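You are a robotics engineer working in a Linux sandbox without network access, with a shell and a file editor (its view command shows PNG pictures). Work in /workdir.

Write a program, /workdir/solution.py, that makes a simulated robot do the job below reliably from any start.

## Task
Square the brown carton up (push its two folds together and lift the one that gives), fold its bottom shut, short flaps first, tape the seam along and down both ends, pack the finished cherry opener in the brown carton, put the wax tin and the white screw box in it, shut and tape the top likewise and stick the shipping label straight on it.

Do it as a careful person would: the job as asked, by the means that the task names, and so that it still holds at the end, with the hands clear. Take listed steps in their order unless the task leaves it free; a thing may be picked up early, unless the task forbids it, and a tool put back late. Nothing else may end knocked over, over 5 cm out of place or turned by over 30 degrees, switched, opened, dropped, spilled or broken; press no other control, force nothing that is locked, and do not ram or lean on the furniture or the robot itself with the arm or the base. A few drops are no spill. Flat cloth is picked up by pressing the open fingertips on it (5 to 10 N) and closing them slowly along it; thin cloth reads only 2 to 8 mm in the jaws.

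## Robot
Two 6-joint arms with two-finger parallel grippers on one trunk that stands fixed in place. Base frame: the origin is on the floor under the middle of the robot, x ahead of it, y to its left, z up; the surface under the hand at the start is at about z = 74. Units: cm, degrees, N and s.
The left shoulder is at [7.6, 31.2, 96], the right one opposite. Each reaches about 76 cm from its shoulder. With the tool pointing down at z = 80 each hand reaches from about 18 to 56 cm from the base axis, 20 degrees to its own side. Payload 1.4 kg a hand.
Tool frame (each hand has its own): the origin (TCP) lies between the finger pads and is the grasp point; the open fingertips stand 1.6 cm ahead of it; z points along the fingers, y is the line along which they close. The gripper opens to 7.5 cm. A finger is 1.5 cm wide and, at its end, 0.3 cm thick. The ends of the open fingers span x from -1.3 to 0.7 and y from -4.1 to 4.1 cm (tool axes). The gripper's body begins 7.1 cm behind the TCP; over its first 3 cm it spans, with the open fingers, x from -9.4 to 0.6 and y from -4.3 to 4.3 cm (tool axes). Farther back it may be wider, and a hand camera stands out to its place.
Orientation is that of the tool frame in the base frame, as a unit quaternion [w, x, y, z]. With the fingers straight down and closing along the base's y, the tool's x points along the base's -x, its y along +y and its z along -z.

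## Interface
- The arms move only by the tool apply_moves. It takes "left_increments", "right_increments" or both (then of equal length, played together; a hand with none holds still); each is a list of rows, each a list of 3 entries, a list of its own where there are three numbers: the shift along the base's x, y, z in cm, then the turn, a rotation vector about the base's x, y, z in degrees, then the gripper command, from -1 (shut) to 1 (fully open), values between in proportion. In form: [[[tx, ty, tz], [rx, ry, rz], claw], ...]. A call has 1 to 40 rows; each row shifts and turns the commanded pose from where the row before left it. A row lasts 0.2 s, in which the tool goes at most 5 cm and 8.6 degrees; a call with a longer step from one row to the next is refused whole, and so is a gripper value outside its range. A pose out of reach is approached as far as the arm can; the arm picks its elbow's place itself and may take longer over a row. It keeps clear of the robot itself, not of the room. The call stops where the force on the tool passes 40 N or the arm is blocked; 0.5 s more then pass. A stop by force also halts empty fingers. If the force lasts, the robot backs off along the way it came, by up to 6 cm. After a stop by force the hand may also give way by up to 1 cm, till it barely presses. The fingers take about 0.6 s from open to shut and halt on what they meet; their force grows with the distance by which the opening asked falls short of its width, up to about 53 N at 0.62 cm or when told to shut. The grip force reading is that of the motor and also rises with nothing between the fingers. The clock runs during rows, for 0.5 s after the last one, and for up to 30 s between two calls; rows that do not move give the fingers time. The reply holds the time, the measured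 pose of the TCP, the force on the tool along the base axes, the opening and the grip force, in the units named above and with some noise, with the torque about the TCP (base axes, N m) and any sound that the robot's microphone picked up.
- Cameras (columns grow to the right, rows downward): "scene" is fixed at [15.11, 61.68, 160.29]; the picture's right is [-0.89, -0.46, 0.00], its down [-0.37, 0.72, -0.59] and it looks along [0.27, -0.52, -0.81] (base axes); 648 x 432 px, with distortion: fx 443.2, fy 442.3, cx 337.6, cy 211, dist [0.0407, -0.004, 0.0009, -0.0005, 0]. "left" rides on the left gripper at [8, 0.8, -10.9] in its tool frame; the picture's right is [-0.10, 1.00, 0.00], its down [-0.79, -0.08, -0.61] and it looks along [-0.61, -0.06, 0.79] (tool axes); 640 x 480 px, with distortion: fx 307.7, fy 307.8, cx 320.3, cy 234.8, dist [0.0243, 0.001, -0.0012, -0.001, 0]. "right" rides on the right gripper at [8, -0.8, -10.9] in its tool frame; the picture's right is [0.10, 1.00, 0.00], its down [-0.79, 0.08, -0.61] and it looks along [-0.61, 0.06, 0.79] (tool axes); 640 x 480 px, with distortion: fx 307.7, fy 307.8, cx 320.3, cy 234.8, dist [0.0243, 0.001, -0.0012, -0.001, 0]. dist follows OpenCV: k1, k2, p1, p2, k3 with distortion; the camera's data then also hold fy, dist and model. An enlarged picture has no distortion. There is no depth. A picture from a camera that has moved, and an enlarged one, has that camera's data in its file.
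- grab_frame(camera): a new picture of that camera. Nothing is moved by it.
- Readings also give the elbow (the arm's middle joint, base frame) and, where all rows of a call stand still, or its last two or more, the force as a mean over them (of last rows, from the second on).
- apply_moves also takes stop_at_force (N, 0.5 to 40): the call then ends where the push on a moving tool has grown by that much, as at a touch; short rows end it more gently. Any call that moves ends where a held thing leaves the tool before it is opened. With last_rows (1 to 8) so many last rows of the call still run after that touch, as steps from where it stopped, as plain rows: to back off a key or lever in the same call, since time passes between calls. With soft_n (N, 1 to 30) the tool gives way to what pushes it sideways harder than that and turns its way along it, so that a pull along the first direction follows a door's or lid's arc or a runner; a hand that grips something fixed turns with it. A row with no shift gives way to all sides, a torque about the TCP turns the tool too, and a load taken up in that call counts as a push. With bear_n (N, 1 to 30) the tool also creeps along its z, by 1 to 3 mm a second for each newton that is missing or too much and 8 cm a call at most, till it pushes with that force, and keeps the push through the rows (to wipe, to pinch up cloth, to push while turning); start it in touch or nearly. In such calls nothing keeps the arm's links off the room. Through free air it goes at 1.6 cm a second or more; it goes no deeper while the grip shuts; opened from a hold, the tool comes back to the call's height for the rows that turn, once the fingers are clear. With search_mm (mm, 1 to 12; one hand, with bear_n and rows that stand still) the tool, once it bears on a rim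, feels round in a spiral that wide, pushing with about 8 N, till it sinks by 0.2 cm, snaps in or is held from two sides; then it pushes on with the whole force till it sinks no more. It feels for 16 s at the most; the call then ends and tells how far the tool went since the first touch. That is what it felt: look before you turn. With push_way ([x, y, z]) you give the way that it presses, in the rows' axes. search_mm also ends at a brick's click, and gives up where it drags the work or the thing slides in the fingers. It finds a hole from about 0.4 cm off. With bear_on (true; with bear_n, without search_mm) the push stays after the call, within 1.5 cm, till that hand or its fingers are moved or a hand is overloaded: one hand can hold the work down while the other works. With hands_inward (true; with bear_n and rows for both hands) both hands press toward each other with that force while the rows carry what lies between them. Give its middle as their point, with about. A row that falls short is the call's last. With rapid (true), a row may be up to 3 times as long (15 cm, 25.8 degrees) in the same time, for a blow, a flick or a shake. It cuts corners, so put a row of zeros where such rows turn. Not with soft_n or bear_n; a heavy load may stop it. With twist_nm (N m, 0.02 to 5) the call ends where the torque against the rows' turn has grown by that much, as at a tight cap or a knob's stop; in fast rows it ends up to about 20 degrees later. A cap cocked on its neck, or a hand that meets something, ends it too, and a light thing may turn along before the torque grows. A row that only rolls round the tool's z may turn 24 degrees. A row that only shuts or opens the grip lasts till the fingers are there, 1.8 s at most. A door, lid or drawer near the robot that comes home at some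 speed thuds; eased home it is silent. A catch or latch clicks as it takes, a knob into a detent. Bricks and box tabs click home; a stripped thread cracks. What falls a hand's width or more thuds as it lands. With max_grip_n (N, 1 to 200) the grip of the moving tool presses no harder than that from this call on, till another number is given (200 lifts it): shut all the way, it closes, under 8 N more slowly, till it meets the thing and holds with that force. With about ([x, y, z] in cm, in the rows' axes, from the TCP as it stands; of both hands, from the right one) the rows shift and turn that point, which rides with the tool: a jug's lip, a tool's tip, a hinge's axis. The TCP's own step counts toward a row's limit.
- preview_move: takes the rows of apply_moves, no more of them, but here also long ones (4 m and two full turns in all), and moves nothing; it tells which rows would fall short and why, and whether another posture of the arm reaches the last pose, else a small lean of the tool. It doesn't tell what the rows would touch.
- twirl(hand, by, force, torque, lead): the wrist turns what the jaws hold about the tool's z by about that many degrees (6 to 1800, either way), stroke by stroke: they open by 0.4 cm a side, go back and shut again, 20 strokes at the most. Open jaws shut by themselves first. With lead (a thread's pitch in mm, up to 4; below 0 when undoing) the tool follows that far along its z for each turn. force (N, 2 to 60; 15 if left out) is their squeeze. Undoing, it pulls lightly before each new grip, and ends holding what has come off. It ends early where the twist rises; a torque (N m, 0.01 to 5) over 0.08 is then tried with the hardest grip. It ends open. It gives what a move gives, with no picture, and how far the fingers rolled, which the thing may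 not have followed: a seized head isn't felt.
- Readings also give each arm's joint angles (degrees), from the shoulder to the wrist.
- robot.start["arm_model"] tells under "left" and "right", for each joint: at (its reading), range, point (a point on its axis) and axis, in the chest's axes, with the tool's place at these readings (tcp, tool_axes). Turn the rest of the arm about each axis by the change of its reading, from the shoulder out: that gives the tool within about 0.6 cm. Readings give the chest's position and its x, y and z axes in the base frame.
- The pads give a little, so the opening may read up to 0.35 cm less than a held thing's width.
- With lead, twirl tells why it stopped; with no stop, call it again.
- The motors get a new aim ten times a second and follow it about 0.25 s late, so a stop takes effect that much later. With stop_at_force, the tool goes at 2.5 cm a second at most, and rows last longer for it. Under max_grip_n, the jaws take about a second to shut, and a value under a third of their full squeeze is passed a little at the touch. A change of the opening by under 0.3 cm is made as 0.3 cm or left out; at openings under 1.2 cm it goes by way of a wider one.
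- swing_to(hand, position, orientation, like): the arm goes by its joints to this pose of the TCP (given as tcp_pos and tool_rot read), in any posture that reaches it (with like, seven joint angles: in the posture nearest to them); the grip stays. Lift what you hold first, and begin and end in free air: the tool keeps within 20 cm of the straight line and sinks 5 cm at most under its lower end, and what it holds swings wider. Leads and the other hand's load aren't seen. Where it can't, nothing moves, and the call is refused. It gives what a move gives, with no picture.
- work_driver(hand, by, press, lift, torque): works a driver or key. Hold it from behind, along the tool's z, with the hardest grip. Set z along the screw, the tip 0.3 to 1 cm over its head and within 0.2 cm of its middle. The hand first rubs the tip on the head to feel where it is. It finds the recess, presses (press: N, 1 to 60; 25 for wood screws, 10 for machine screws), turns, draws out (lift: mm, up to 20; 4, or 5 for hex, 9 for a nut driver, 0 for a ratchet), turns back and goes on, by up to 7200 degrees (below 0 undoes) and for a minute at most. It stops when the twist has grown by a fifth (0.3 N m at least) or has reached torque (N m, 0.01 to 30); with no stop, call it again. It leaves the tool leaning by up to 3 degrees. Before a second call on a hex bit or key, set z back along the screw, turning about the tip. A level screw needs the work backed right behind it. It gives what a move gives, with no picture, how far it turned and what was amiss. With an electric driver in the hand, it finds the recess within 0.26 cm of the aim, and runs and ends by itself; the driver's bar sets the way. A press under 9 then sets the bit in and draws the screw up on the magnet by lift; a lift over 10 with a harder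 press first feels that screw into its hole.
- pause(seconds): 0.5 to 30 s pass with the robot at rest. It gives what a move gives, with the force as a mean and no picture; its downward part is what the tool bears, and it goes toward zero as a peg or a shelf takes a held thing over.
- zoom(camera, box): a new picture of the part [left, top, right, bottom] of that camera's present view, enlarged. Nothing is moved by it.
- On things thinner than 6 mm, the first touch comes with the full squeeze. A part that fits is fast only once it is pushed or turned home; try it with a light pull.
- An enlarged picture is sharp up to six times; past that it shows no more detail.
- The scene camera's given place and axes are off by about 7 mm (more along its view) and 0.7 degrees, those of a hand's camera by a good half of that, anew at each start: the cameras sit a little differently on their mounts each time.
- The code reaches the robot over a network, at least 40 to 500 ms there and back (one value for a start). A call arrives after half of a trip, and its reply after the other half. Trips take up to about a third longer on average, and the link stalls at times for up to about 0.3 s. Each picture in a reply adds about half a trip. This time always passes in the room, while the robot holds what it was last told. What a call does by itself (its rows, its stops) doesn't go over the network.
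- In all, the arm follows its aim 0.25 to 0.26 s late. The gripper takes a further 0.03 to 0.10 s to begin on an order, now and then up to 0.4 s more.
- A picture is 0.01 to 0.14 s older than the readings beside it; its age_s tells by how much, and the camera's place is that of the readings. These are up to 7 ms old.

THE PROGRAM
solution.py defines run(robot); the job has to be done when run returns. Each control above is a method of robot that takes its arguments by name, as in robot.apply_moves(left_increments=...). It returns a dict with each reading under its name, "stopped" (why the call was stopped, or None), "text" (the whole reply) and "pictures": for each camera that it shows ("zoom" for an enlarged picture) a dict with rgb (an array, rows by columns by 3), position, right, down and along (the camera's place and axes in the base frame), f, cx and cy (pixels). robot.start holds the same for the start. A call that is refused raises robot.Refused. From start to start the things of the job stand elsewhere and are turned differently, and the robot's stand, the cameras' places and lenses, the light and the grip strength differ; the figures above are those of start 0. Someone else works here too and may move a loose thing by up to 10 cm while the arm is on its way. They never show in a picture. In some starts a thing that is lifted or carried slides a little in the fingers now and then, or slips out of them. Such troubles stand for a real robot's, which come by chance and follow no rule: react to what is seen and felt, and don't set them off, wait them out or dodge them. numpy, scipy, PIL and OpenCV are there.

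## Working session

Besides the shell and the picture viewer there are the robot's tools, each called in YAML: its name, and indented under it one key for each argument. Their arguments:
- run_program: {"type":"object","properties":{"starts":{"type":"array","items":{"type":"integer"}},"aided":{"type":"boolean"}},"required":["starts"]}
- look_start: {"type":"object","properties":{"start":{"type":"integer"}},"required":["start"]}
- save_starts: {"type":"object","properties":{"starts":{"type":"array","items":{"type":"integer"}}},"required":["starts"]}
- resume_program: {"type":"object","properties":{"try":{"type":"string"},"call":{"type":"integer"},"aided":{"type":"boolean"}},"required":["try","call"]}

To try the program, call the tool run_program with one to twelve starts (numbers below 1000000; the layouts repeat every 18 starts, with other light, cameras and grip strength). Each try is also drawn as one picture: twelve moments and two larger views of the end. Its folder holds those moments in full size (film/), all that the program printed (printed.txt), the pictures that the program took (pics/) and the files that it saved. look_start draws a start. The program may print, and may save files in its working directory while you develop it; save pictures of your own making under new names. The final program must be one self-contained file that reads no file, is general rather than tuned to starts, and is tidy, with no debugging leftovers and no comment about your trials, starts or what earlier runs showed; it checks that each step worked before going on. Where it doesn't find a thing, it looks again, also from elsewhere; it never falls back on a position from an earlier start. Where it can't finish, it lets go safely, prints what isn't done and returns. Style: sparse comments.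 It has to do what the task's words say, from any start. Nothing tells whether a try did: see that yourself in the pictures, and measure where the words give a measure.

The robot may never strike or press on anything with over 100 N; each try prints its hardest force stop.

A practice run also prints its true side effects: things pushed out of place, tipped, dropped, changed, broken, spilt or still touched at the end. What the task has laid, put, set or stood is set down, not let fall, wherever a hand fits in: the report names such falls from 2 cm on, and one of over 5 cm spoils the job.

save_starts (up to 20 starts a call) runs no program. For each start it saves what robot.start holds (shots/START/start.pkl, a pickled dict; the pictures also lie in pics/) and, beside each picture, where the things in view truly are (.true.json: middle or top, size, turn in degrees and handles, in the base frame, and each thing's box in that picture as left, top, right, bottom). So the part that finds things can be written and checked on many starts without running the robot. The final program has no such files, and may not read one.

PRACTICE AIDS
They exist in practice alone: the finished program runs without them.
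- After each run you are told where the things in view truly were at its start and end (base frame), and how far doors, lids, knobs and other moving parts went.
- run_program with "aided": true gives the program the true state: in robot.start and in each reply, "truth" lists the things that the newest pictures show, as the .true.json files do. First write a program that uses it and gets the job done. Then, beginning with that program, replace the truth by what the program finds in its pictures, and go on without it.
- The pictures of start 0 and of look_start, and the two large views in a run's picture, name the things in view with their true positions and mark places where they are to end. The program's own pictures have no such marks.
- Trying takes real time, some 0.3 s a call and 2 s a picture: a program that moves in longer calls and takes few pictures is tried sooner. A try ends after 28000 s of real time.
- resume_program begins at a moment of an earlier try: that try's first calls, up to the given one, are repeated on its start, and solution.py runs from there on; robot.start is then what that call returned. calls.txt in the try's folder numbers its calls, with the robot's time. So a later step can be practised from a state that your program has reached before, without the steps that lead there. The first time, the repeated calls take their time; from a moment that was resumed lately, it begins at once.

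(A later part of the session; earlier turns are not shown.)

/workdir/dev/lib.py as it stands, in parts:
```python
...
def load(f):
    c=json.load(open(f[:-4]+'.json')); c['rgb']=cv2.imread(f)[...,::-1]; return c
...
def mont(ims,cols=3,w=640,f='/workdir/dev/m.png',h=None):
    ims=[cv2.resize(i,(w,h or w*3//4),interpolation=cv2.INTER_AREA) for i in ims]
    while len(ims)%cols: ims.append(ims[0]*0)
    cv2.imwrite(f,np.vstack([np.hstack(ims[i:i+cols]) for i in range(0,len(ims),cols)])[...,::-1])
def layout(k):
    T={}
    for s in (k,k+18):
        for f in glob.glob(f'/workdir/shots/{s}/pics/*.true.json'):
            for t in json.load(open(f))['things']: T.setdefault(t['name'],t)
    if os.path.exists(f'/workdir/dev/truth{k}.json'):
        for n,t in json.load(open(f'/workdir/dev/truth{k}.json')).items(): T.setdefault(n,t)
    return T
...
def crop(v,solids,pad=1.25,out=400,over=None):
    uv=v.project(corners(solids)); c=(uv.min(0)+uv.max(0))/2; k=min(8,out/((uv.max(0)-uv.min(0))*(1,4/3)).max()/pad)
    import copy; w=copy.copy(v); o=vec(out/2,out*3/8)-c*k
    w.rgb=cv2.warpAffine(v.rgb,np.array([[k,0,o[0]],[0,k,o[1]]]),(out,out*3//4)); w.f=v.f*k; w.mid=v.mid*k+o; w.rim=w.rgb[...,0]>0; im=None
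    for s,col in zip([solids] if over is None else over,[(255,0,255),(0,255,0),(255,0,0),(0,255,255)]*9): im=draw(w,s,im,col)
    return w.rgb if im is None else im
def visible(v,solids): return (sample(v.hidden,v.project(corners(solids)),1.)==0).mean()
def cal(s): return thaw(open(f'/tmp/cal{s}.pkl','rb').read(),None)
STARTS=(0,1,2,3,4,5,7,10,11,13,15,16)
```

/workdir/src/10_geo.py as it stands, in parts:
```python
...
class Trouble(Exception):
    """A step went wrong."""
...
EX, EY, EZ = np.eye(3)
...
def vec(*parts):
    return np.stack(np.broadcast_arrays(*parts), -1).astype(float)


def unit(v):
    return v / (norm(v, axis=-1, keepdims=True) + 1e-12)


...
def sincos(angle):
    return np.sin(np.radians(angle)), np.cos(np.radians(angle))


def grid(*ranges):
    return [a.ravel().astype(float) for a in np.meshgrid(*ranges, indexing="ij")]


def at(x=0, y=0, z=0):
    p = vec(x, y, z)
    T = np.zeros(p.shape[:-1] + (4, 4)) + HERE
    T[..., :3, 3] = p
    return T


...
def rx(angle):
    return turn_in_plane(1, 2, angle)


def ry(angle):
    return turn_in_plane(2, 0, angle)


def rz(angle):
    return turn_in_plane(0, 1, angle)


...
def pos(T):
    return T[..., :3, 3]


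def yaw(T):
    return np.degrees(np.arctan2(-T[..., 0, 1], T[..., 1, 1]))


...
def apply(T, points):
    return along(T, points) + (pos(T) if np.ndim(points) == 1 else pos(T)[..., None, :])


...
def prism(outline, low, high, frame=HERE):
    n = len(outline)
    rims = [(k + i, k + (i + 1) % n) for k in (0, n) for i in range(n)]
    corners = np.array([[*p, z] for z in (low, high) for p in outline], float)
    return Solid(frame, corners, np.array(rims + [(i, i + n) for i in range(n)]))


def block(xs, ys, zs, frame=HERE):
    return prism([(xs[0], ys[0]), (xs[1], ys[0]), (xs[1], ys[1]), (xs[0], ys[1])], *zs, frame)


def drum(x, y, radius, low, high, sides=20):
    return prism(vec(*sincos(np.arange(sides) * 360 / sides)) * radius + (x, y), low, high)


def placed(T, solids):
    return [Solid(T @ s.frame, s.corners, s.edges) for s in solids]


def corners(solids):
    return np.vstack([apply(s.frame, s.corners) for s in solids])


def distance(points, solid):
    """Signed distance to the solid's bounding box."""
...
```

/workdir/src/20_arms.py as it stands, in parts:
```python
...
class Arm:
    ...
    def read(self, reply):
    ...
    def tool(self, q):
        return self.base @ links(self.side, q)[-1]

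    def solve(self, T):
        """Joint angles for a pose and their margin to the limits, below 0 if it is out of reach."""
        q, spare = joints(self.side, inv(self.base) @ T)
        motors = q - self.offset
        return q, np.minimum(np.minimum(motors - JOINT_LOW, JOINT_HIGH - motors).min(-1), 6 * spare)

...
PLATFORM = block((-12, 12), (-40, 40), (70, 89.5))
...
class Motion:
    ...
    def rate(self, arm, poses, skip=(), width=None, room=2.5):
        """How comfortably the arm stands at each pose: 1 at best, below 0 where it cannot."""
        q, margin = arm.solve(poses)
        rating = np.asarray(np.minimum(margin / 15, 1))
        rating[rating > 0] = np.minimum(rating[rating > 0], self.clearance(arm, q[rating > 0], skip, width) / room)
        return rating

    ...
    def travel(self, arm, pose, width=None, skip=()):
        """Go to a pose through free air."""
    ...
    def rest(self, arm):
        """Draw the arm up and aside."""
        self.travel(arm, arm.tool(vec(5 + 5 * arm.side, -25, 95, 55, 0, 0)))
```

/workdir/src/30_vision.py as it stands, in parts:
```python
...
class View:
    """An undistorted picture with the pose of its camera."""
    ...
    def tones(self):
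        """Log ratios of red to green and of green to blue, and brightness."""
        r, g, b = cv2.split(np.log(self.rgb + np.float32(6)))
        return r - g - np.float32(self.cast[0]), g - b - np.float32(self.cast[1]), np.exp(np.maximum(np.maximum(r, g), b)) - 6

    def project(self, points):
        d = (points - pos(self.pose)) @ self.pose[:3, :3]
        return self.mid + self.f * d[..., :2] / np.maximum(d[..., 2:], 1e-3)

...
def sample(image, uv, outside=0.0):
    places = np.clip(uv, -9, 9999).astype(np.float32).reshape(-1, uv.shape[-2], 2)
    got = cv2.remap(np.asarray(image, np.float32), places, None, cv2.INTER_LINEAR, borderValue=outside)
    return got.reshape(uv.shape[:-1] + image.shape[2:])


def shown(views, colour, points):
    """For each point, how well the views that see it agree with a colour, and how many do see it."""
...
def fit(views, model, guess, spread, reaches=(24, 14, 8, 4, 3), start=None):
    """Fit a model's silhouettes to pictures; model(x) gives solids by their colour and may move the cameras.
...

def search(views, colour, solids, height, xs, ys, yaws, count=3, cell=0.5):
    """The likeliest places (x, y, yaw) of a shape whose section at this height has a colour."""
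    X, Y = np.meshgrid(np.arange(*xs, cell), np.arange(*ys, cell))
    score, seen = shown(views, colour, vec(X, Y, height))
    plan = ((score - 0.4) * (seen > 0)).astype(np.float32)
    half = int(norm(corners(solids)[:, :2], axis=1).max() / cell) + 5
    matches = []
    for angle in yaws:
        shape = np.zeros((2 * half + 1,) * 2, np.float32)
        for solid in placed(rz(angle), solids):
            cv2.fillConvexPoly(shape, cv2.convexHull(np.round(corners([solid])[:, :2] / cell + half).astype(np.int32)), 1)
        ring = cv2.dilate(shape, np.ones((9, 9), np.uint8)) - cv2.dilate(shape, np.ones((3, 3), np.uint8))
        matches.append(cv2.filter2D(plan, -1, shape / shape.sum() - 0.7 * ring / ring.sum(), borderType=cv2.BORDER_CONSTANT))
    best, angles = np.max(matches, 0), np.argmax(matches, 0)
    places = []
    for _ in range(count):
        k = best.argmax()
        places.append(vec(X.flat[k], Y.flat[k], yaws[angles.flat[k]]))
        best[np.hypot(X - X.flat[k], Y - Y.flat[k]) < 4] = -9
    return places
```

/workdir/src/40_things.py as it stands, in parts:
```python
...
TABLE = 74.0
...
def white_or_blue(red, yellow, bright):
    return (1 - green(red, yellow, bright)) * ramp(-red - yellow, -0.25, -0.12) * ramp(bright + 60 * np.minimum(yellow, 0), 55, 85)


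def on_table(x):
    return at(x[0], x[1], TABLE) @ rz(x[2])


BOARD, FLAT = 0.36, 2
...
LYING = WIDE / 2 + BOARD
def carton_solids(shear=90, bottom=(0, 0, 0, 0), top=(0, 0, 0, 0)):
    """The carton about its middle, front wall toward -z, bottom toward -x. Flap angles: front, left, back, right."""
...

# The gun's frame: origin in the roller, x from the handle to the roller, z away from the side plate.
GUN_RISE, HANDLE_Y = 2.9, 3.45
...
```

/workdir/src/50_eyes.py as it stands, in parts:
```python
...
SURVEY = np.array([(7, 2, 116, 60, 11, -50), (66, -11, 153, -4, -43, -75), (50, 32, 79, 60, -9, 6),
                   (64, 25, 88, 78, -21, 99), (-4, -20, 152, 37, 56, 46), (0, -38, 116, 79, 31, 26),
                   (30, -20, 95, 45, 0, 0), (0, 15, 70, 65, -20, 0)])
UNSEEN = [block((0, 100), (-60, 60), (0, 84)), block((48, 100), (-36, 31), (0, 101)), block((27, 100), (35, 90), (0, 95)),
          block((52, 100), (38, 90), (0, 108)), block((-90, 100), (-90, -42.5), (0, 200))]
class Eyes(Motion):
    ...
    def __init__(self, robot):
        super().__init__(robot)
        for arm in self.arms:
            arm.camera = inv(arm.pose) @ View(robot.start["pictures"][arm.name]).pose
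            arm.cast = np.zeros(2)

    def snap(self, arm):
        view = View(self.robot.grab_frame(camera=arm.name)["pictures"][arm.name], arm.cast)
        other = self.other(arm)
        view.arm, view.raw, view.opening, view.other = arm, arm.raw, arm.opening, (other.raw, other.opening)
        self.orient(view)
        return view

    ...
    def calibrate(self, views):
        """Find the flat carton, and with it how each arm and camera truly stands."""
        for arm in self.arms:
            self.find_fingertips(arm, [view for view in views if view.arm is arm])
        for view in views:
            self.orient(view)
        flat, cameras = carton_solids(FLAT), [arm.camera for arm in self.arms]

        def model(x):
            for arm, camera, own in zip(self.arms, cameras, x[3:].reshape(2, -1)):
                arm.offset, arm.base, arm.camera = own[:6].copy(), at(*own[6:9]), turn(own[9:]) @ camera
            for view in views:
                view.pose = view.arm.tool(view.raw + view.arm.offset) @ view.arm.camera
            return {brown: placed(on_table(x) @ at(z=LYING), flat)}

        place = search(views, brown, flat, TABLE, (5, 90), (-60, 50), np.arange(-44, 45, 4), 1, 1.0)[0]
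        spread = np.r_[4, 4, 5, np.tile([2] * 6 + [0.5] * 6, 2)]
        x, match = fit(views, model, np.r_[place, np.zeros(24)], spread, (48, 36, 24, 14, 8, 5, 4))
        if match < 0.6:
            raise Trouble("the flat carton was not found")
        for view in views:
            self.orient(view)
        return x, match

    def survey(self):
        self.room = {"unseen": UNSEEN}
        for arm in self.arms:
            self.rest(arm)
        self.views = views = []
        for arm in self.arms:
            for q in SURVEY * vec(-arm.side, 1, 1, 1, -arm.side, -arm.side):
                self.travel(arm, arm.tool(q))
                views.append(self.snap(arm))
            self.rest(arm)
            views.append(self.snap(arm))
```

View /workdir/dev/m.png

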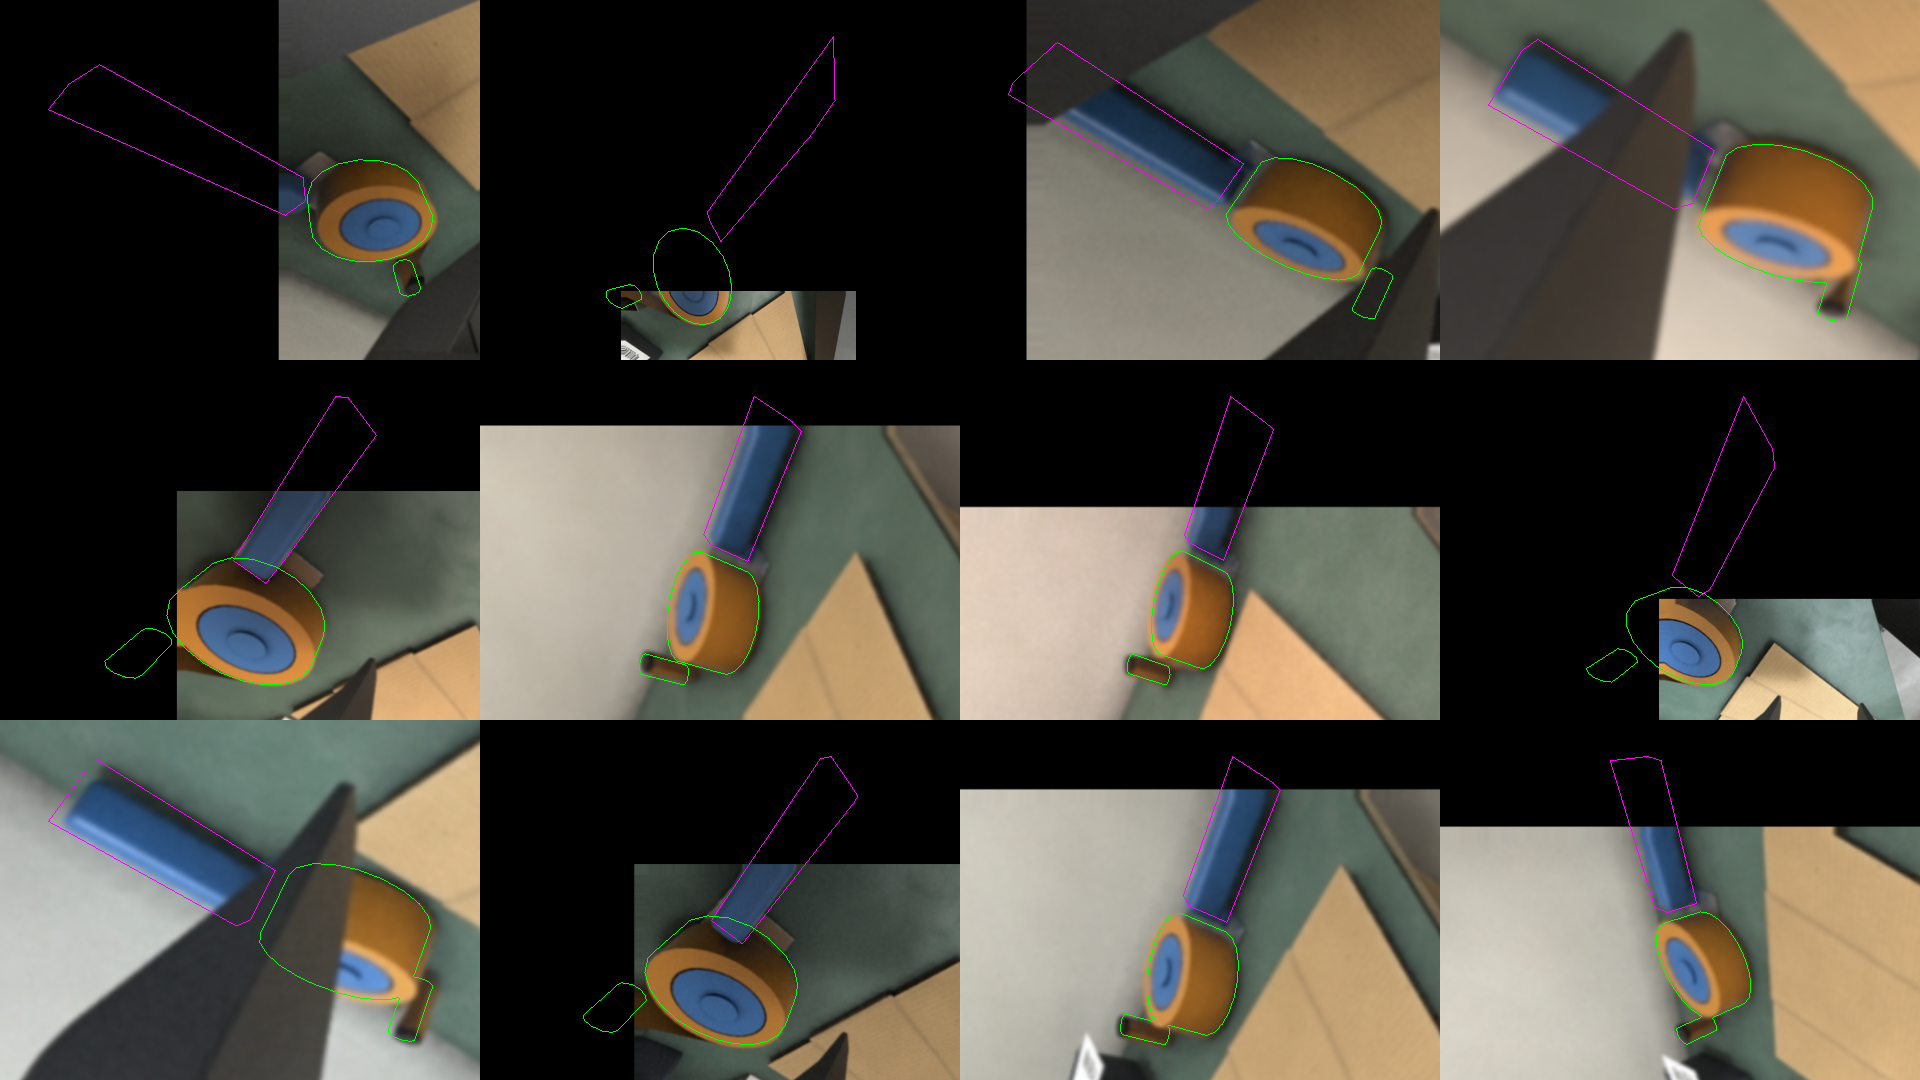

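View /tmp/m2.png

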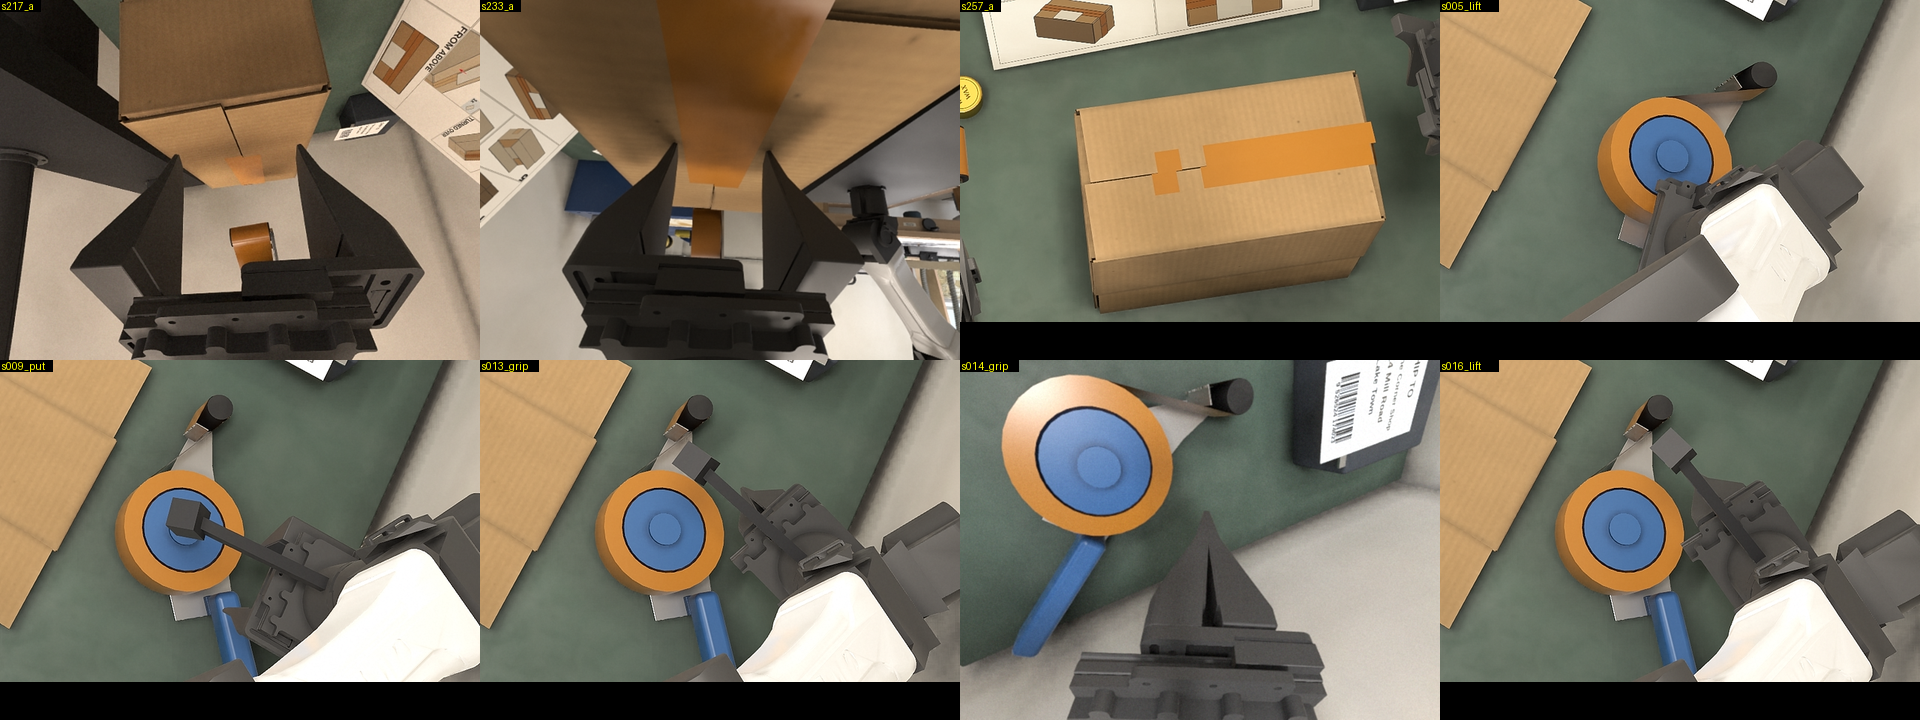

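```bash
cd /workdir/src; python3 - <<'E'
s=open('40_things.py').read()
s=s[:s.index("# The gun's frame")]+'''# The gun lying on its side plate: the roller stands on the origin, the handle points toward -x.
GUN_RISE, HANDLE_Y = 2.9, 3.45
HANDLE = prism([(HANDLE_Y + y, GUN_RISE + z) for s in (1, -1) for y, z in s * vec([1.1, 0.7, -0.7, -1.1], [1.45, 1.85, 1.85, 1.45])],
               -29.4, -16.8, rz(90) @ rx(90))
ROLL, HUB, ROLLER = drum(-10.6, 5.95, 5.4, 0.5, 5.3), drum(-10.6, 5.95, 3.4, 5.3, 5.4), drum(0, 0, 1.2, 0.5, 5.3, 10)

OPENER_SIDE = np.array([(-13.9, 3), (-13, 5.5), (-11, 6.6), (-8, 7.25), (-5, 7), (-2, 6.3), (1, 5.1), (3.5, 3.9),
                        (5.3, 2.55), (10, 2.45), (11.5, 3.3), (13, 3.1), (13.8, 2)])
OPENER = [prism(np.vstack([part, part[::-1] * (1, -1)]), 0, 1.9) for part in (OPENER_SIDE[:9], OPENER_SIDE[8:10], OPENER_SIDE[9:])]
TIN, BOX = drum(0, 0, 2.5, 0, 2.2), block((-2.75, 2.75), (-2, 2), (0, 2))
LABEL_RISE = 7.5
LABEL = block((-5.7, 5.7), (-3.8, 3.8), (LABEL_RISE, LABEL_RISE + 0.02))

# looks: solids by colour; mark: what is searched for first, and at which height; bulk: what the arms keep off.
Kind = namedtuple("Kind", "looks mark yaws bulk")
KINDS = {
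    "table": Kind({green: [block((-31.5, 31.5), (-47.3, 47.3), (-0.02, 0))]}, None, np.arange(-4, 5, 2),
                  [block((-31.5, 60), (-60, 60), (-60, 0)), block((-150, 60), (-90, -47.3), (-60, 150)),
                   block((32, 60), (-90, 90), (-60, 150)), block((-14, 60), (47.3, 120), (-60, 16.5)),
                   block((12, 60), (49, 120), (0, 34))]),
    "leaflet": Kind({white: [block((0, 0.3), (-21, 21), (0, 29.7), ry(27))]}, (white, [block((0, 2.5), (-21, 21), (0, 1))], 0),
                    np.arange(-24, 25, 3), [block((0, 12), (-21, 21), (0, 29.7), ry(27))]),
    "gun": Kind({blue: [HANDLE, HUB], orange: [ROLL]}, (blue, [HANDLE, HUB], 4.8), np.arange(0, 360, 5),
                [HANDLE, ROLL, block((-6, 1.2), (-1.2, 4), (0, 5.8))]),
    "opener": Kind({brown: OPENER}, None, np.arange(0, 360, 6), OPENER + [block((-6, -1), (-6.6, 6.6), (0, 4.1))]),
    "tin": Kind({lemon: [TIN]}, None, [0], [TIN]),
    "label": Kind({white: [LABEL]}, None, np.arange(-84, 91, 6), [LABEL]),
    "box": Kind({white_or_blue: [BOX]}, None, np.arange(0, 180, 15), [BOX]),
}
FEEDER = block((-3.3, 8.5), (-6, 6), (0, LABEL_RISE))


'''
open('40_things.py','w').write(s)
s=open('50_eyes.py').read()
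s=s.replace('''    def survey(self):''','''    def locate(self, name, views, xs, ys):
        """A thing's pose on the table within a region, or None."""
        kind = KINDS[name]
        colour, solids = next(iter(kind.looks.items()))
        colour, solids, height = kind.mark or (colour, solids, corners(solids)[:, 2].max() * 0.97)
        fits = [fit(views, lambda x: {c: placed(on_table(x), parts) for c, parts in kind.looks.items()},
                    place, (2, 2, 8 * (len(kind.yaws) > 1)), (12, 8, 5, 4))
                for place in search(views, colour, solids, TABLE + height, xs, ys, kind.yaws)]
        self.fits = fits
        place, match = max(fits, key=lambda f: f[1])
        return on_table(place) if match > 0.5 else None

    def survey(self):''')
open('50_eyes.py','w').write(s)
E
cd ../dev; cat > t.py <<'E'
from lib import *
np.set_printoptions(precision=1,formatter={'float':lambda x:f'{x:4.1f}'})
for s in STARTS:
    j=cal(s); T=layout(s); t0=time.time()
    def F(n): return j.G@on_table((*T[n]['centre'][:2],T[n]['yaw']))
    TR={'table':F('blue tape gun')@rz(-10)@at(11.1,36.85),'leaflet':F('leaflet')@rz(90)@at(-9.65),'gun':F('blue tape gun')@at(14.1,-5.1),'opener':F('finished cherry opener')@rz(180),'tin':F('wax tin'),'label':F('shipping label')@rz(90),'box':F('white screw box')}
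    print(f'{s:2d}',end=' ')
    for n in KINDS:
        c=pos(TR['table']); j.locate(n,j.views,*(((0,100),(-70,65)) if n=='table' else (c[0]+vec(-33,31),c[1]+vec(-47,47))))
        E=[inv(TR[n])@on_table(x) for x,m in j.fits]; k=np.argmin([norm(pos(e)) for e in E]); e=E[k]
        print(n[:3],k,vec(*pos(e)[:2],0 if n=='tin' else (yaw(e)+90)%180-90),'%2d/%2d'%(j.fits[k][1]*99,99*max([f[1] for f,d in zip(j.fits,E) if norm(pos(d))>2] or [0])),end=' ')
    print(round(time.time()-t0))
E
./py t.py
```

```text
 0 tab 2 [-0.2  0.6 -0.5] 49/ 0 lea 1 [ 0.7  0.1 -0.7] 62/40 gun 1 [-0.4  0.4 -1.0] 75/13 ope 0 [ 0.3  0.4 -0.6] 86/27 tin 1 [ 0.1 -0.2  0.0] 93/20 lab 0 [ 0.3 -0.1 -0.6] 80/30 box 0 [-0.1  0.7 -54.2] 55/42 2
 1 tab 1 [ 2.2 -0.2 -1.7] 27/27 lea 0 [ 0.3 -0.0  0.7] 69/46 gun 1 [ 0.2 -0.3 -2.7] 78/13 ope 1 [13.0 -43.6 78.0] 24/24 tin 1 [ 0.3 -0.1  0.0] 94/11 lab 0 [-0.0  0.0 -0.3] 86/27 box 2 [-0.2  0.5 -1.8] 84/34 2
 2 tab 1 [-0.3  0.2  0.2] 45/ 0 lea 0 [ 0.5  0.4  0.2] 61/44 gun 1 [ 0.5  0.2  0.3] 81/ 0 ope 0 [-0.2  0.1  0.3] 81/27 tin 0 [-0.3  0.0  0.0] 86/16 lab 0 [ 0.1  0.1 -0.2] 73/22 box 0 [-0.8 -0.2 -89.4] 60/43 2
 3 tab 1 [ 1.6  0.7  0.6] 43/17 lea 0 [ 0.3  0.3  0.7] 62/45 gun 0 [ 0.7  0.1 -0.0] 83/67 ope 0 [-0.2  0.3 -0.2] 67/21 tin 0 [ 0.4  0.2  0.0] 79/11 lab 0 [ 0.5 -0.4  0.1] 92/39 box 0 [-0.3 -0.5 -5.7] 80/58 2
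 4 tab 0 [ 0.3  0.6  0.2] 34/15 lea 0 [ 0.2  0.2 -0.2] 67/48 gun 1 [ 0.2  0.2  1.3] 85/64 ope 0 [ 0.2  0.3 -0.5] 71/24 tin 0 [-0.0 -0.2  0.0] 79/15 lab 0 [-0.1 -0.6 -0.2] 85/22 box 0 [-0.4  0.1  0.7] 75/39 2
 5 tab 0 [-0.2  0.4 -0.3] 53/ 0 lea 0 [ 0.3 -0.2  0.1] 62/42 gun 0 [-0.0  0.2  0.7] 82/ 0 ope 0 [ 0.4  0.5  0.3] 74/28 tin 0 [ 0.1  0.1  0.0] 90/22 lab 0 [-0.7 -0.4 -0.6] 76/26 box 0 [-0.2 -0.1 -12.5] 94/54 2
 7 tab 0 [ 1.4  0.3  0.2] 27/12 lea 2 [ 0.3 -0.0  0.2] 67/ 0 gun 1 [-0.1  0.0 -1.1] 82/18 ope 0 [-0.1 -0.3  0.3] 72/20 tin 1 [-0.1  0.2  0.0] 78/14 lab 0 [ 0.2 -0.2 -0.2] 94/25 box 1 [-13.6 -1.6 49.2] 46/46 2
10 tab 1 [ 1.7  0.1 -1.3] 28/34 lea 0 [ 0.3  0.0 -0.8] 68/48 gun 0 [-0.6 -0.2 -2.6] 85/72 ope 0 [ 0.1  0.4 -0.8] 69/22 tin 1 [-0.1 -0.1  0.0] 89/12 lab 0 [-0.6 -0.5 -1.3] 78/30 box 0 [ 0.2  0.0  2.0] 86/39 2
11 tab 1 [-0.0  0.3 -0.1] 45/ 0 lea 0 [ 0.5  0.3 -0.4] 64/46 gun 1 [ 0.2  0.1 -0.1] 87/ 0 ope 0 [ 0.1  0.3  1.0] 82/26 tin 1 [ 0.2 -0.2  0.0] 99/15 lab 0 [-0.2 -0.6 -0.2] 66/25 box 1 [-0.1  0.2  3.4] 94/70 2
13 tab 0 [ 0.1  0.1  0.0] 50/ 0 lea 0 [ 0.3  0.2 -0.1] 57/42 gun 0 [ 0.2  0.5  1.3] 90/75 ope 0 [ 0.1  0.2 -0.0] 74/25 tin 0 [ 0.3 -0.2  0.0] 81/15 lab 0 [ 0.0 -0.3 -0.1] 76/24 box 1 [24.4 -1.0 58.3] 43/43 2
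15 tab 0 [-0.1  0.7  0.4] 50/36 lea 2 [ 0.5  0.2 -0.1] 62/45 gun 2 [ 0.5  0.3  1.0] 84/ 0 ope 0 [-0.1  0.3  0.6] 83/24 tin 1 [ 0.4  0.2  0.0] 101/18 lab 0 [ 0.1 -0.3 -0.0] 91/31 box 0 [-0.9 -0.4 -86.0] 64/57 2
16 tab 2 [-0.0  0.5  0.4] 50/ 0 lea 0 [ 0.5 -0.1  0.5] 64/45 gun 2 [ 0.5  0.3  1.2] 85/ 0 ope 0 [-0.2  0.3 -0.7] 85/26 tin 0 [ 0.0 -0.7  0.0] 87/10 lab 0 [ 0.0 -0.2 -0.1] 72/19 box 0 [ 0.3  0.5 -67.4] 49/47 2
```

```bash
cd /workdir/dev; cat > t2.py <<'E'
from lib import *
ims=[]
for s in (0,2,7,13,15,16,1,4):
    j=cal(s); T=layout(s)
    def F(n): return j.G@on_table((*T[n]['centre'][:2],T[n]['yaw']))
    g=F('white screw box'); A=placed(g,[BOX])
    for v in sorted(j.views,key=lambda v:-visible(v,A)**3/norm(pos(v.pose)-pos(g)))[:2]:
        ims.append(crop(v,A,2,out=240)); v.rgb=cv2.cvtColor((white_or_blue(*v.tones())*255).astype(np.uint8),cv2.COLOR_GRAY2RGB); ims.append(crop(v,A,2,out=240,over=[A,placed(g,[block((2.5,2.7),(1.7,2),(2,2.1))])]))
mont(ims,8,240)
E
./py t2.py
```

```text
(no output)
```

View /workdir/dev/m.png

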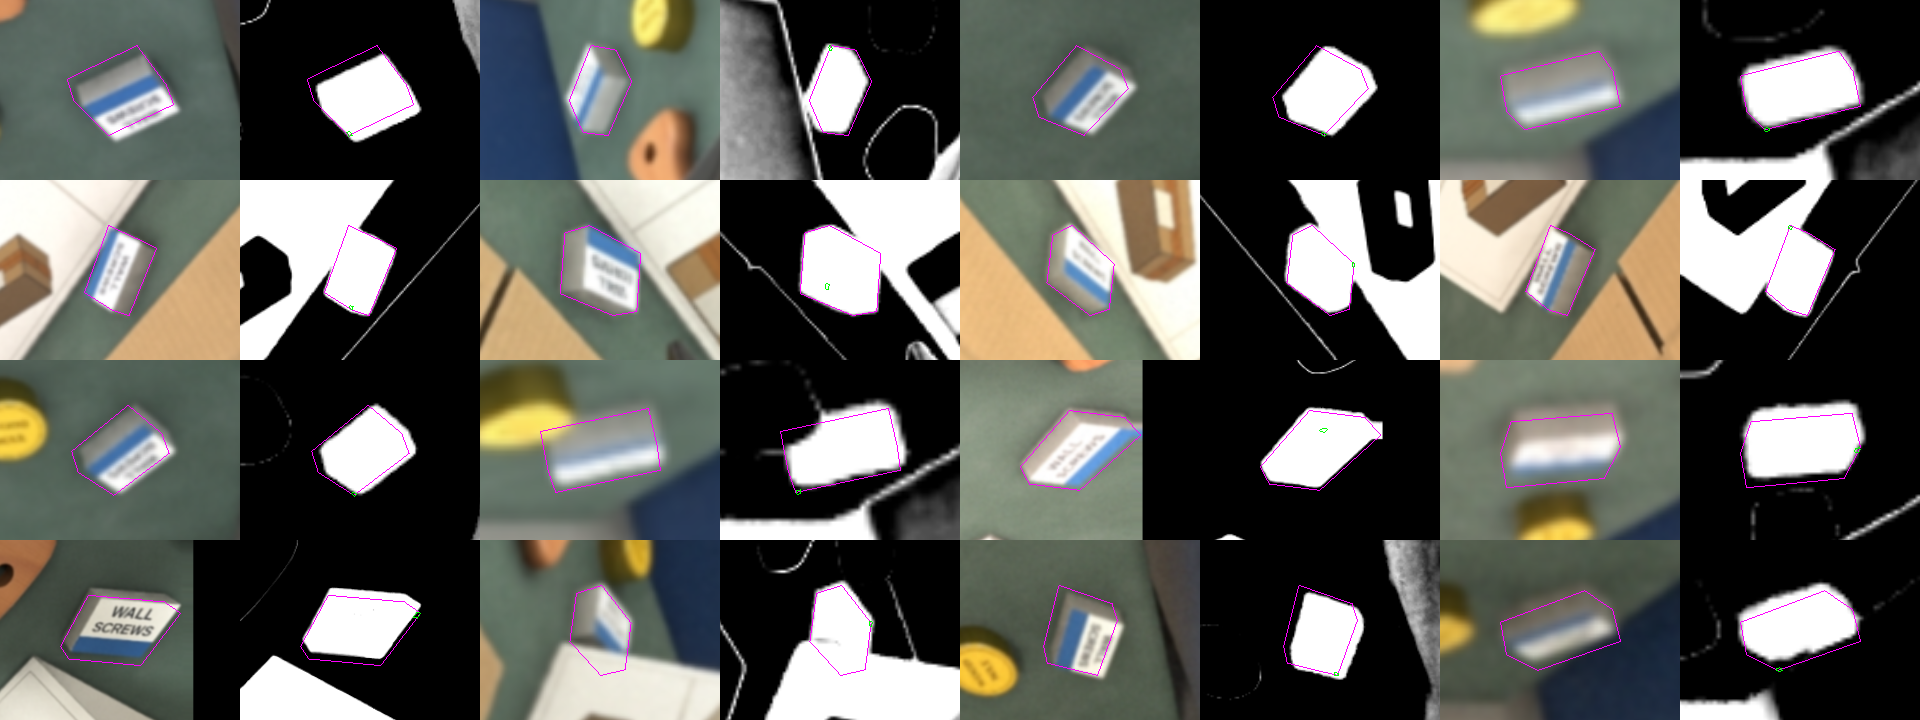

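```bash
cd /workdir/src; python3 - <<'E'
s=open('30_vision.py').read()
s=s.replace("xs, ys, yaws, count=3, cell=0.5):","xs, ys, yaws, taken=(), count=3, cell=0.5):")
s=s.replace("""    plan = ((score - 0.4)""","""    for solid in taken:
        score[distance(vec(X, Y, np.c_[[0.5, 3]][..., None] + TABLE), solid).min(0) < 0.7] = 0
    plan = ((score - 0.4)""")
s=s.replace("has a colour.","has a colour.")
open('30_vision.py','w').write(s)
s=open('40_things.py').read()
s=s.replace('''"box": Kind({white_or_blue: [BOX]}, None, np.arange(0, 180, 15), [BOX]),''','''"box": Kind({white_or_blue: [BOX]}, (blue, [block((-2.75, 2.75), (-0.7, 0.7), (0, 2))], 2), np.arange(0, 180, 15), [BOX]),''')
s=s.replace('''np.arange(-4, 5, 2),''','''[0],''')
open('40_things.py','w').write(s)
s=open('50_eyes.py').read()
s=s.replace(''',
                   (30, -20, 95, 45, 0, 0), (0, 15, 70, 65, -20, 0)])''','])').replace("np.arange(-44, 45, 4), 1, 1.0)","np.arange(-44, 45, 4), count=1, cell=1.0)")
s=s.replace("        return x, match\n","        return on_table(x) @ at(z=LYING)\n")
s=s.replace("            arm.cast = np.zeros(2)\n","            arm.cast = np.zeros(2)\n        self.place = {}\n")
s=s[:s.index("    def locate(")]+'''    def viewpoint(self, arm, target, span=(22, 34), way=EZ, cone=40, skip=()):
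        """A hand pose whose camera sees a point, above the fingers, from about a given direction."""
        count, draw = 3000, self.random
        out = unit(unit(way) + unit(draw.randn(count, 3)) * sincos(cone)[0] * draw.rand(count, 1) ** 0.4)
        eyes = target + out * draw.uniform(*span, (count, 1))
        facing = rz(np.degrees(np.arctan2(out[:, 1], out[:, 0]))) @ ry(180 + np.degrees(np.arccos(out[:, 2])))
        poses = at(*eyes.T) @ facing @ rz(draw.uniform(0, 360, count)) @ rx(-19) @ inv(arm.camera)
        rating = self.rate(arm, poses, room=4)
        sight = target + (eyes - target)[:, None] * np.linspace(0.2, 1, 12)[:, None]
        for solid in [PLATFORM] + [s for name, solids in self.room.items() if name not in skip for s in solids]:
            rating[distance(sight, solid).min(1) < 1.5] *= 0.3
        merit = rating + 2 * out @ unit(way) - norm(arm.solve(poses)[0] - arm.q, axis=1) / 400
        if rating.max() < 0.15:
            raise Trouble(f"the {arm.name} camera cannot be brought there")
        return poses[np.argmax(merit - 9 * (rating < 0.15))]

    def look(self, arm, target, *where, **how):
        self.travel(arm, self.viewpoint(arm, target, *where, **how))
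        return self.snap(arm)

    def note(self, name, pose):
        self.place[name] = pose
        self.room[name] = placed(pose, KINDS[name].bulk)

    def locate(self, name, views, middle, reach, least=0.5):
        """Note where a thing lies within a region of the table; False if the views do not show it there."""
        kind = KINDS[name]
        colour, solids = next(iter(kind.looks.items()))
        colour, solids, height = kind.mark or (colour, solids, corners(solids)[:, 2].max())
        taken = [s for other, parts in self.room.items() if other not in (name, "table", "feeder", "unseen") for s in parts]
        xs, ys = vec(middle[:2] - reach, middle[:2] + reach)
        fits = [fit(views, lambda x: {c: placed(on_table(x), parts) for c, parts in kind.looks.items()},
                    place, (2, 2, 10 if len(kind.yaws) > 1 else 0.5), (18, 12, 8, 5, 4))
                for place in search(views, colour, solids, TABLE + height, xs, ys, kind.yaws, taken)]
        place, match = max(fits, key=lambda f: f[1])
        if match > least:
            self.note(name, on_table(place))
        return match > least

    def find(self, name, arm):
        """Look at a thing's last place, then ever farther round."""
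        table = pos(self.place["table"])
        last = pos(self.place.get(name, self.place["table"]) @ at(*corners(KINDS[name].bulk).mean(0)))
        targets = [last] * 2 + sorted(table + vec(*grid([-14, 16], [-34, 0, 34]), 2), key=lambda p: norm(p - last))
        for k, target in enumerate(targets):
            eye = arm if k < 2 or abs(target[1]) < 20 else self.arms[int(target[1] < 0)]
            try:
                view = self.look(eye, target, (22, 34) if k == 0 else (32, 48), EZ - 0.2 * k % 0.6 * EX, 50, (name, "feeder"))
            except Trouble:
                continue
            if self.locate(name, [view], target, 30, 0.55):
                return self.place[name]
        raise Trouble(f"the {name} was not found")

    def survey(self):
        self.room, views = {"unseen": UNSEEN}, []
        for arm in self.arms:
            self.rest(arm)
        for arm in self.arms:
            for q in SURVEY * vec(-arm.side, 1, 1, 1, -arm.side, -arm.side):
                self.travel(arm, arm.tool(q))
                views.append(self.snap(arm))
            for x in (36, 64):
                views.append(self.look(arm, vec(x, 35 * arm.side - 4, TABLE), (36, 50), cone=50, skip=("unseen",)))
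            self.rest(arm)
        carton = self.calibrate(views)
        self.room["carton"] = placed(carton, carton_solids(FLAT))
        if not self.locate("table", views, vec(50, 0), vec(50, 70), 0.15):
            raise Trouble("the table's edges were not found")
        found = {name: self.locate(name, views, pos(self.place["table"]), vec(33, 47), 0.45) for name in list(KINDS)[1:]}
        if found["leaflet"]:
            del self.room["unseen"]
        for name in found:
            if not found[name]:
                self.find(name, self.left)
        self.room.pop("unseen", None)
        self.room["feeder"] = placed(self.place["label"], [FEEDER])
        return carton


'''
open('50_eyes.py','w').write(s)
E
cd ../dev; cat > t.py <<'E'
from lib import *; import lib
np.set_printoptions(precision=1,formatter={'float':lambda x:f'{x:4.1f}'})
fits=[]; _f=fit
def f2(*a,**k): fits.append(_f(*a,**k)); return fits[-1]
lib.fit=f2
for s in STARTS:
    j=cal(s); T=layout(s); t0=time.time(); j.place={}; j.room={'carton':placed(on_table(j.x)@at(z=LYING),carton_solids(2))}
    def F(n): return j.G@on_table((*T[n]['centre'][:2],T[n]['yaw']))
    TR={'table':F('blue tape gun')@rz(-10)@at(11.1,36.85),'leaflet':F('leaflet')@rz(90)@at(-9.65),'gun':F('blue tape gun')@at(14.1,-5.1),'opener':F('finished cherry opener')@rz(180),'tin':F('wax tin'),'label':F('shipping label')@rz(90),'box':F('white screw box')}
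    print(f'{s:2d}',end=' ')
    for n in KINDS:
        fits.clear(); j.locate(n,j.views,*((vec(50,0),vec(50,70),.15) if n=='table' else (pos(j.place['table']),vec(33,47),.45)))
        x,m=max(fits,key=lambda f:f[1]); e=inv(TR[n])@on_table(x)
        if n in('table','opener','box','gun'): print(n[:3],vec(*pos(e)[:2],0 if n=='tin' else (yaw(e)+90)%180-90),'%2d/%2d'%(m*99,99*max([f[1] for f in fits if norm(f[0][:2]-x[:2])>2] or [0])),end=' ')
    print(round(time.time()-t0))
E
./py t.py
```

```text
 0 tab [-0.2  0.6 -0.4] 48/ 0 gun [-0.3  0.5 -0.6] 76/19 ope [ 0.3  0.4 -0.6] 87/ 0 box [75.0 -53.8 18.1] 37/28 3
 1 tab [ 1.6  0.4  0.6] 31/13 gun [ 0.3 -0.2 -2.3] 78/16 ope [-0.3  0.4  0.5] 63/18 box [-13.0 15.3 -7.7] 11/ 3 3
 2 tab [-0.1  0.6  0.5] 53/ 0 gun [ 0.5  0.3  0.8] 84/ 0 ope [-0.2  0.1  0.3] 80/27 box [44.0 -70.8 31.4] 46/29 3
 3 tab [ 1.6  0.7  0.5] 44/ 0 gun [ 0.7  0.2  0.3] 84/72 ope [-0.2  0.3 -0.2] 67/31 box [75.4 -2.0 -34.0] 53/ 9 3
 4 tab [ 0.3  0.6  0.2] 34/ 0 gun [ 0.3  0.4  2.3] 84/19 ope [ 0.1  0.3 -0.6] 74/ 0 box [28.7 -83.5 -87.9] 37/ 2 3
 5 tab [-0.2  0.4 -0.3] 53/ 0 gun [-0.0  0.2  0.6] 82/ 0 ope [ 0.3  0.4  0.4] 75/28 box [81.1 -3.6 88.8] 37/ 7 3
 7 tab [ 2.9  0.2  1.3] 23/ 0 gun [ 0.2  0.4  1.0] 83/14 ope [-0.1 -0.3  0.3] 73/44 box [-30.2 36.9 37.0] 13/13 3
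10 tab [ 1.8  0.6 -0.9] 32/ 0 gun [-0.5 -0.1 -2.3] 86/17 ope [ 0.1  0.4 -0.8] 69/10 box [-68.5 -59.9 -9.9]  4/ 3 3
11 tab [ 0.1  0.4  0.0] 48/ 0 gun [ 0.3  0.1  0.0] 84/ 0 ope [ 0.1  0.3  1.0] 82/21 box [-10.4 -66.3 -13.6] 68/20 3
13 tab [ 0.1  0.2  0.0] 50/ 0 gun [ 0.2  0.6  1.6] 91/22 ope [ 0.1  0.2 -0.0] 75/16 box [44.0 -37.1  8.6] 33/23 3
15 tab [-0.1  0.7  0.3] 50/36 gun [ 0.6  0.4  1.3] 86/ 0 ope [-0.1  0.3  0.6] 84/ 0 box [49.5 -65.5 50.2] 35/27 3
16 tab [-0.0 -0.6  0.5] 51/ 0 gun [ 0.6  0.4  1.7] 88/ 4 ope [-0.2  0.3 -0.8] 87/ 0 box [-62.5 40.0 -84.8] 43/16 3
```

```bash
cd /workdir/dev; cat > t2.py <<'E'
from lib import *
ims=[]
for s in STARTS:
    j=cal(s); T=layout(s); g=T['blue tape gun']['centre']
    X,Y=np.meshgrid(np.arange(0,100,.5),np.arange(-70,65,.5)); P=apply(j.G,vec(X,Y,74).reshape(-1,3)).reshape(X.shape+(3,)); sc,n=shown(j.views,green,P); m=cv2.morphologyEx((sc>.5).astype(np.uint8),cv2.MORPH_OPEN,np.ones((5,5)))>0
    xs=X[0][m.sum(0)>12]; ys=Y[:,0][m.sum(1)>12]
    ch=shown(j.views,blue,apply(j.G,vec(np.arange(10,80,.5),g[1]+84.2,82)))[0]
    print(s,g[:2],xs[[0,-1]],ys[[0,-1]],'rel',xs[[0,-1]]-g[0],ys[[0,-1]]-g[1],'chest',10+np.argmax(ch>.6)/2-g[0])
    if s in(1,3):
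        c=apply(j.G,vec(20,0,74))
        ims+=[v.rgb for v in sorted(j.views,key=lambda v:-(sample(v.hidden,v.project(c+vec(0,np.arange(-30,30),0)),1.)==0).sum())[:2]]
mont(ims,4,480)
E
./py t2.py
```

```text
0 [45.4, -47.6] [25.  89.5] [-58.5  37. ] rel [-20.4  44.1] [-10.9  84.6] chest -13.899999999999999
1 [30.4, -37.6] [19. 73.] [-42.  47.] rel [-11.4  42.6] [-4.4 84.6] chest -1.8999999999999986
2 [45.4, -37.6] [25.  87.5] [-48.5  47. ] rel [-20.4  42.1] [-10.9  84.6] chest -12.399999999999999
3 [30.4, -47.6] [18. 73.] [-57.5  37. ] rel [-12.4  42.6] [-9.9 84.6] chest -10.399999999999999
4 [35.4, -47.6] [17.5 78. ] [-58.   36.5] rel [-17.9  42.6] [-10.4  84.1] chest -8.399999999999999
5 [45.4, -32.6] [25. 88.] [-42.5  52. ] rel [-20.4  42.6] [-9.9 84.6] chest -16.9
7 [35.4, -42.6] [19. 78.] [-53.  42.] rel [-16.4  42.6] [-10.4  84.6] chest -4.899999999999999
10 [35.4, -47.6] [17.  78.5] [-58.5  37. ] rel [-18.4  43.1] [-10.9  84.6] chest -7.899999999999999
11 [45.4, -42.6] [25. 88.] [-53.   41.5] rel [-20.4  42.6] [-10.4  84.1] chest -12.899999999999999
13 [40.4, -47.6] [20.  82.5] [-58.5  36.5] rel [-20.4  42.1] [-10.9  84.1] chest -10.899999999999999
15 [45.4, -32.6] [25. 88.] [-41.  52.] rel [-20.4  42.6] [-8.4 84.6] chest -11.399999999999999
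16 [40.4, -37.6] [20.  82.5] [-48.   46.5] rel [-20.4  42.1] [-10.4  84.1] chest -4.899999999999999
```

View /workdir/dev/m.png

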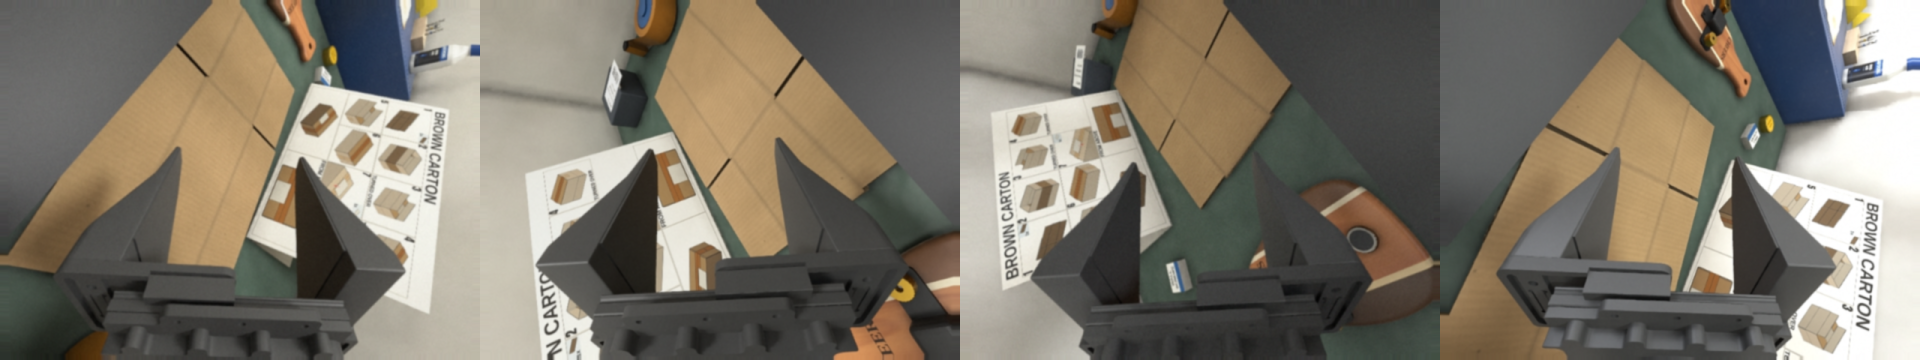

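```bash
cd /workdir/dev; cat > t2.py <<'E'
from lib import *
ims=[]
j=cal(3)
for k in (4,5,0,11,12,7):
    v=j.views[k]; print(pos(inv(j.G)@v.pose)); im=np.clip(v.rgb*1.8,0,255).astype(np.uint8)
    for x,c in ((12,(255,0,255)),(15,(0,255,0))): draw(v,placed(j.G,[block((-12,x),(-40,40),(89,89.01))]),im,c)
    ims.append(im)
for s in (0,21,19):
    S=pickle.load(open(f'/workdir/shots/{s}/start.pkl','rb')); v=View(S['pictures']['scene']); im=np.clip(v.rgb*1.5,0,255).astype(np.uint8)
    for x,c in ((12,(255,0,255)),(15,(0,255,0))): draw(v,[block((-12,x),(-40,40),(89,89.01))],im,c)
    ims.append(im)
mont(ims,3,560)
E
./py t2.py
```

```text
[ 14.   21.5 103.5]
[  8.2  23.9 114. ]
[ 28.6  37.5 101.2]
[ 14.5 -21.5 104.3]
[  8.5 -23.5 114.8]
[ 27.9 -36.7 101.4]
```

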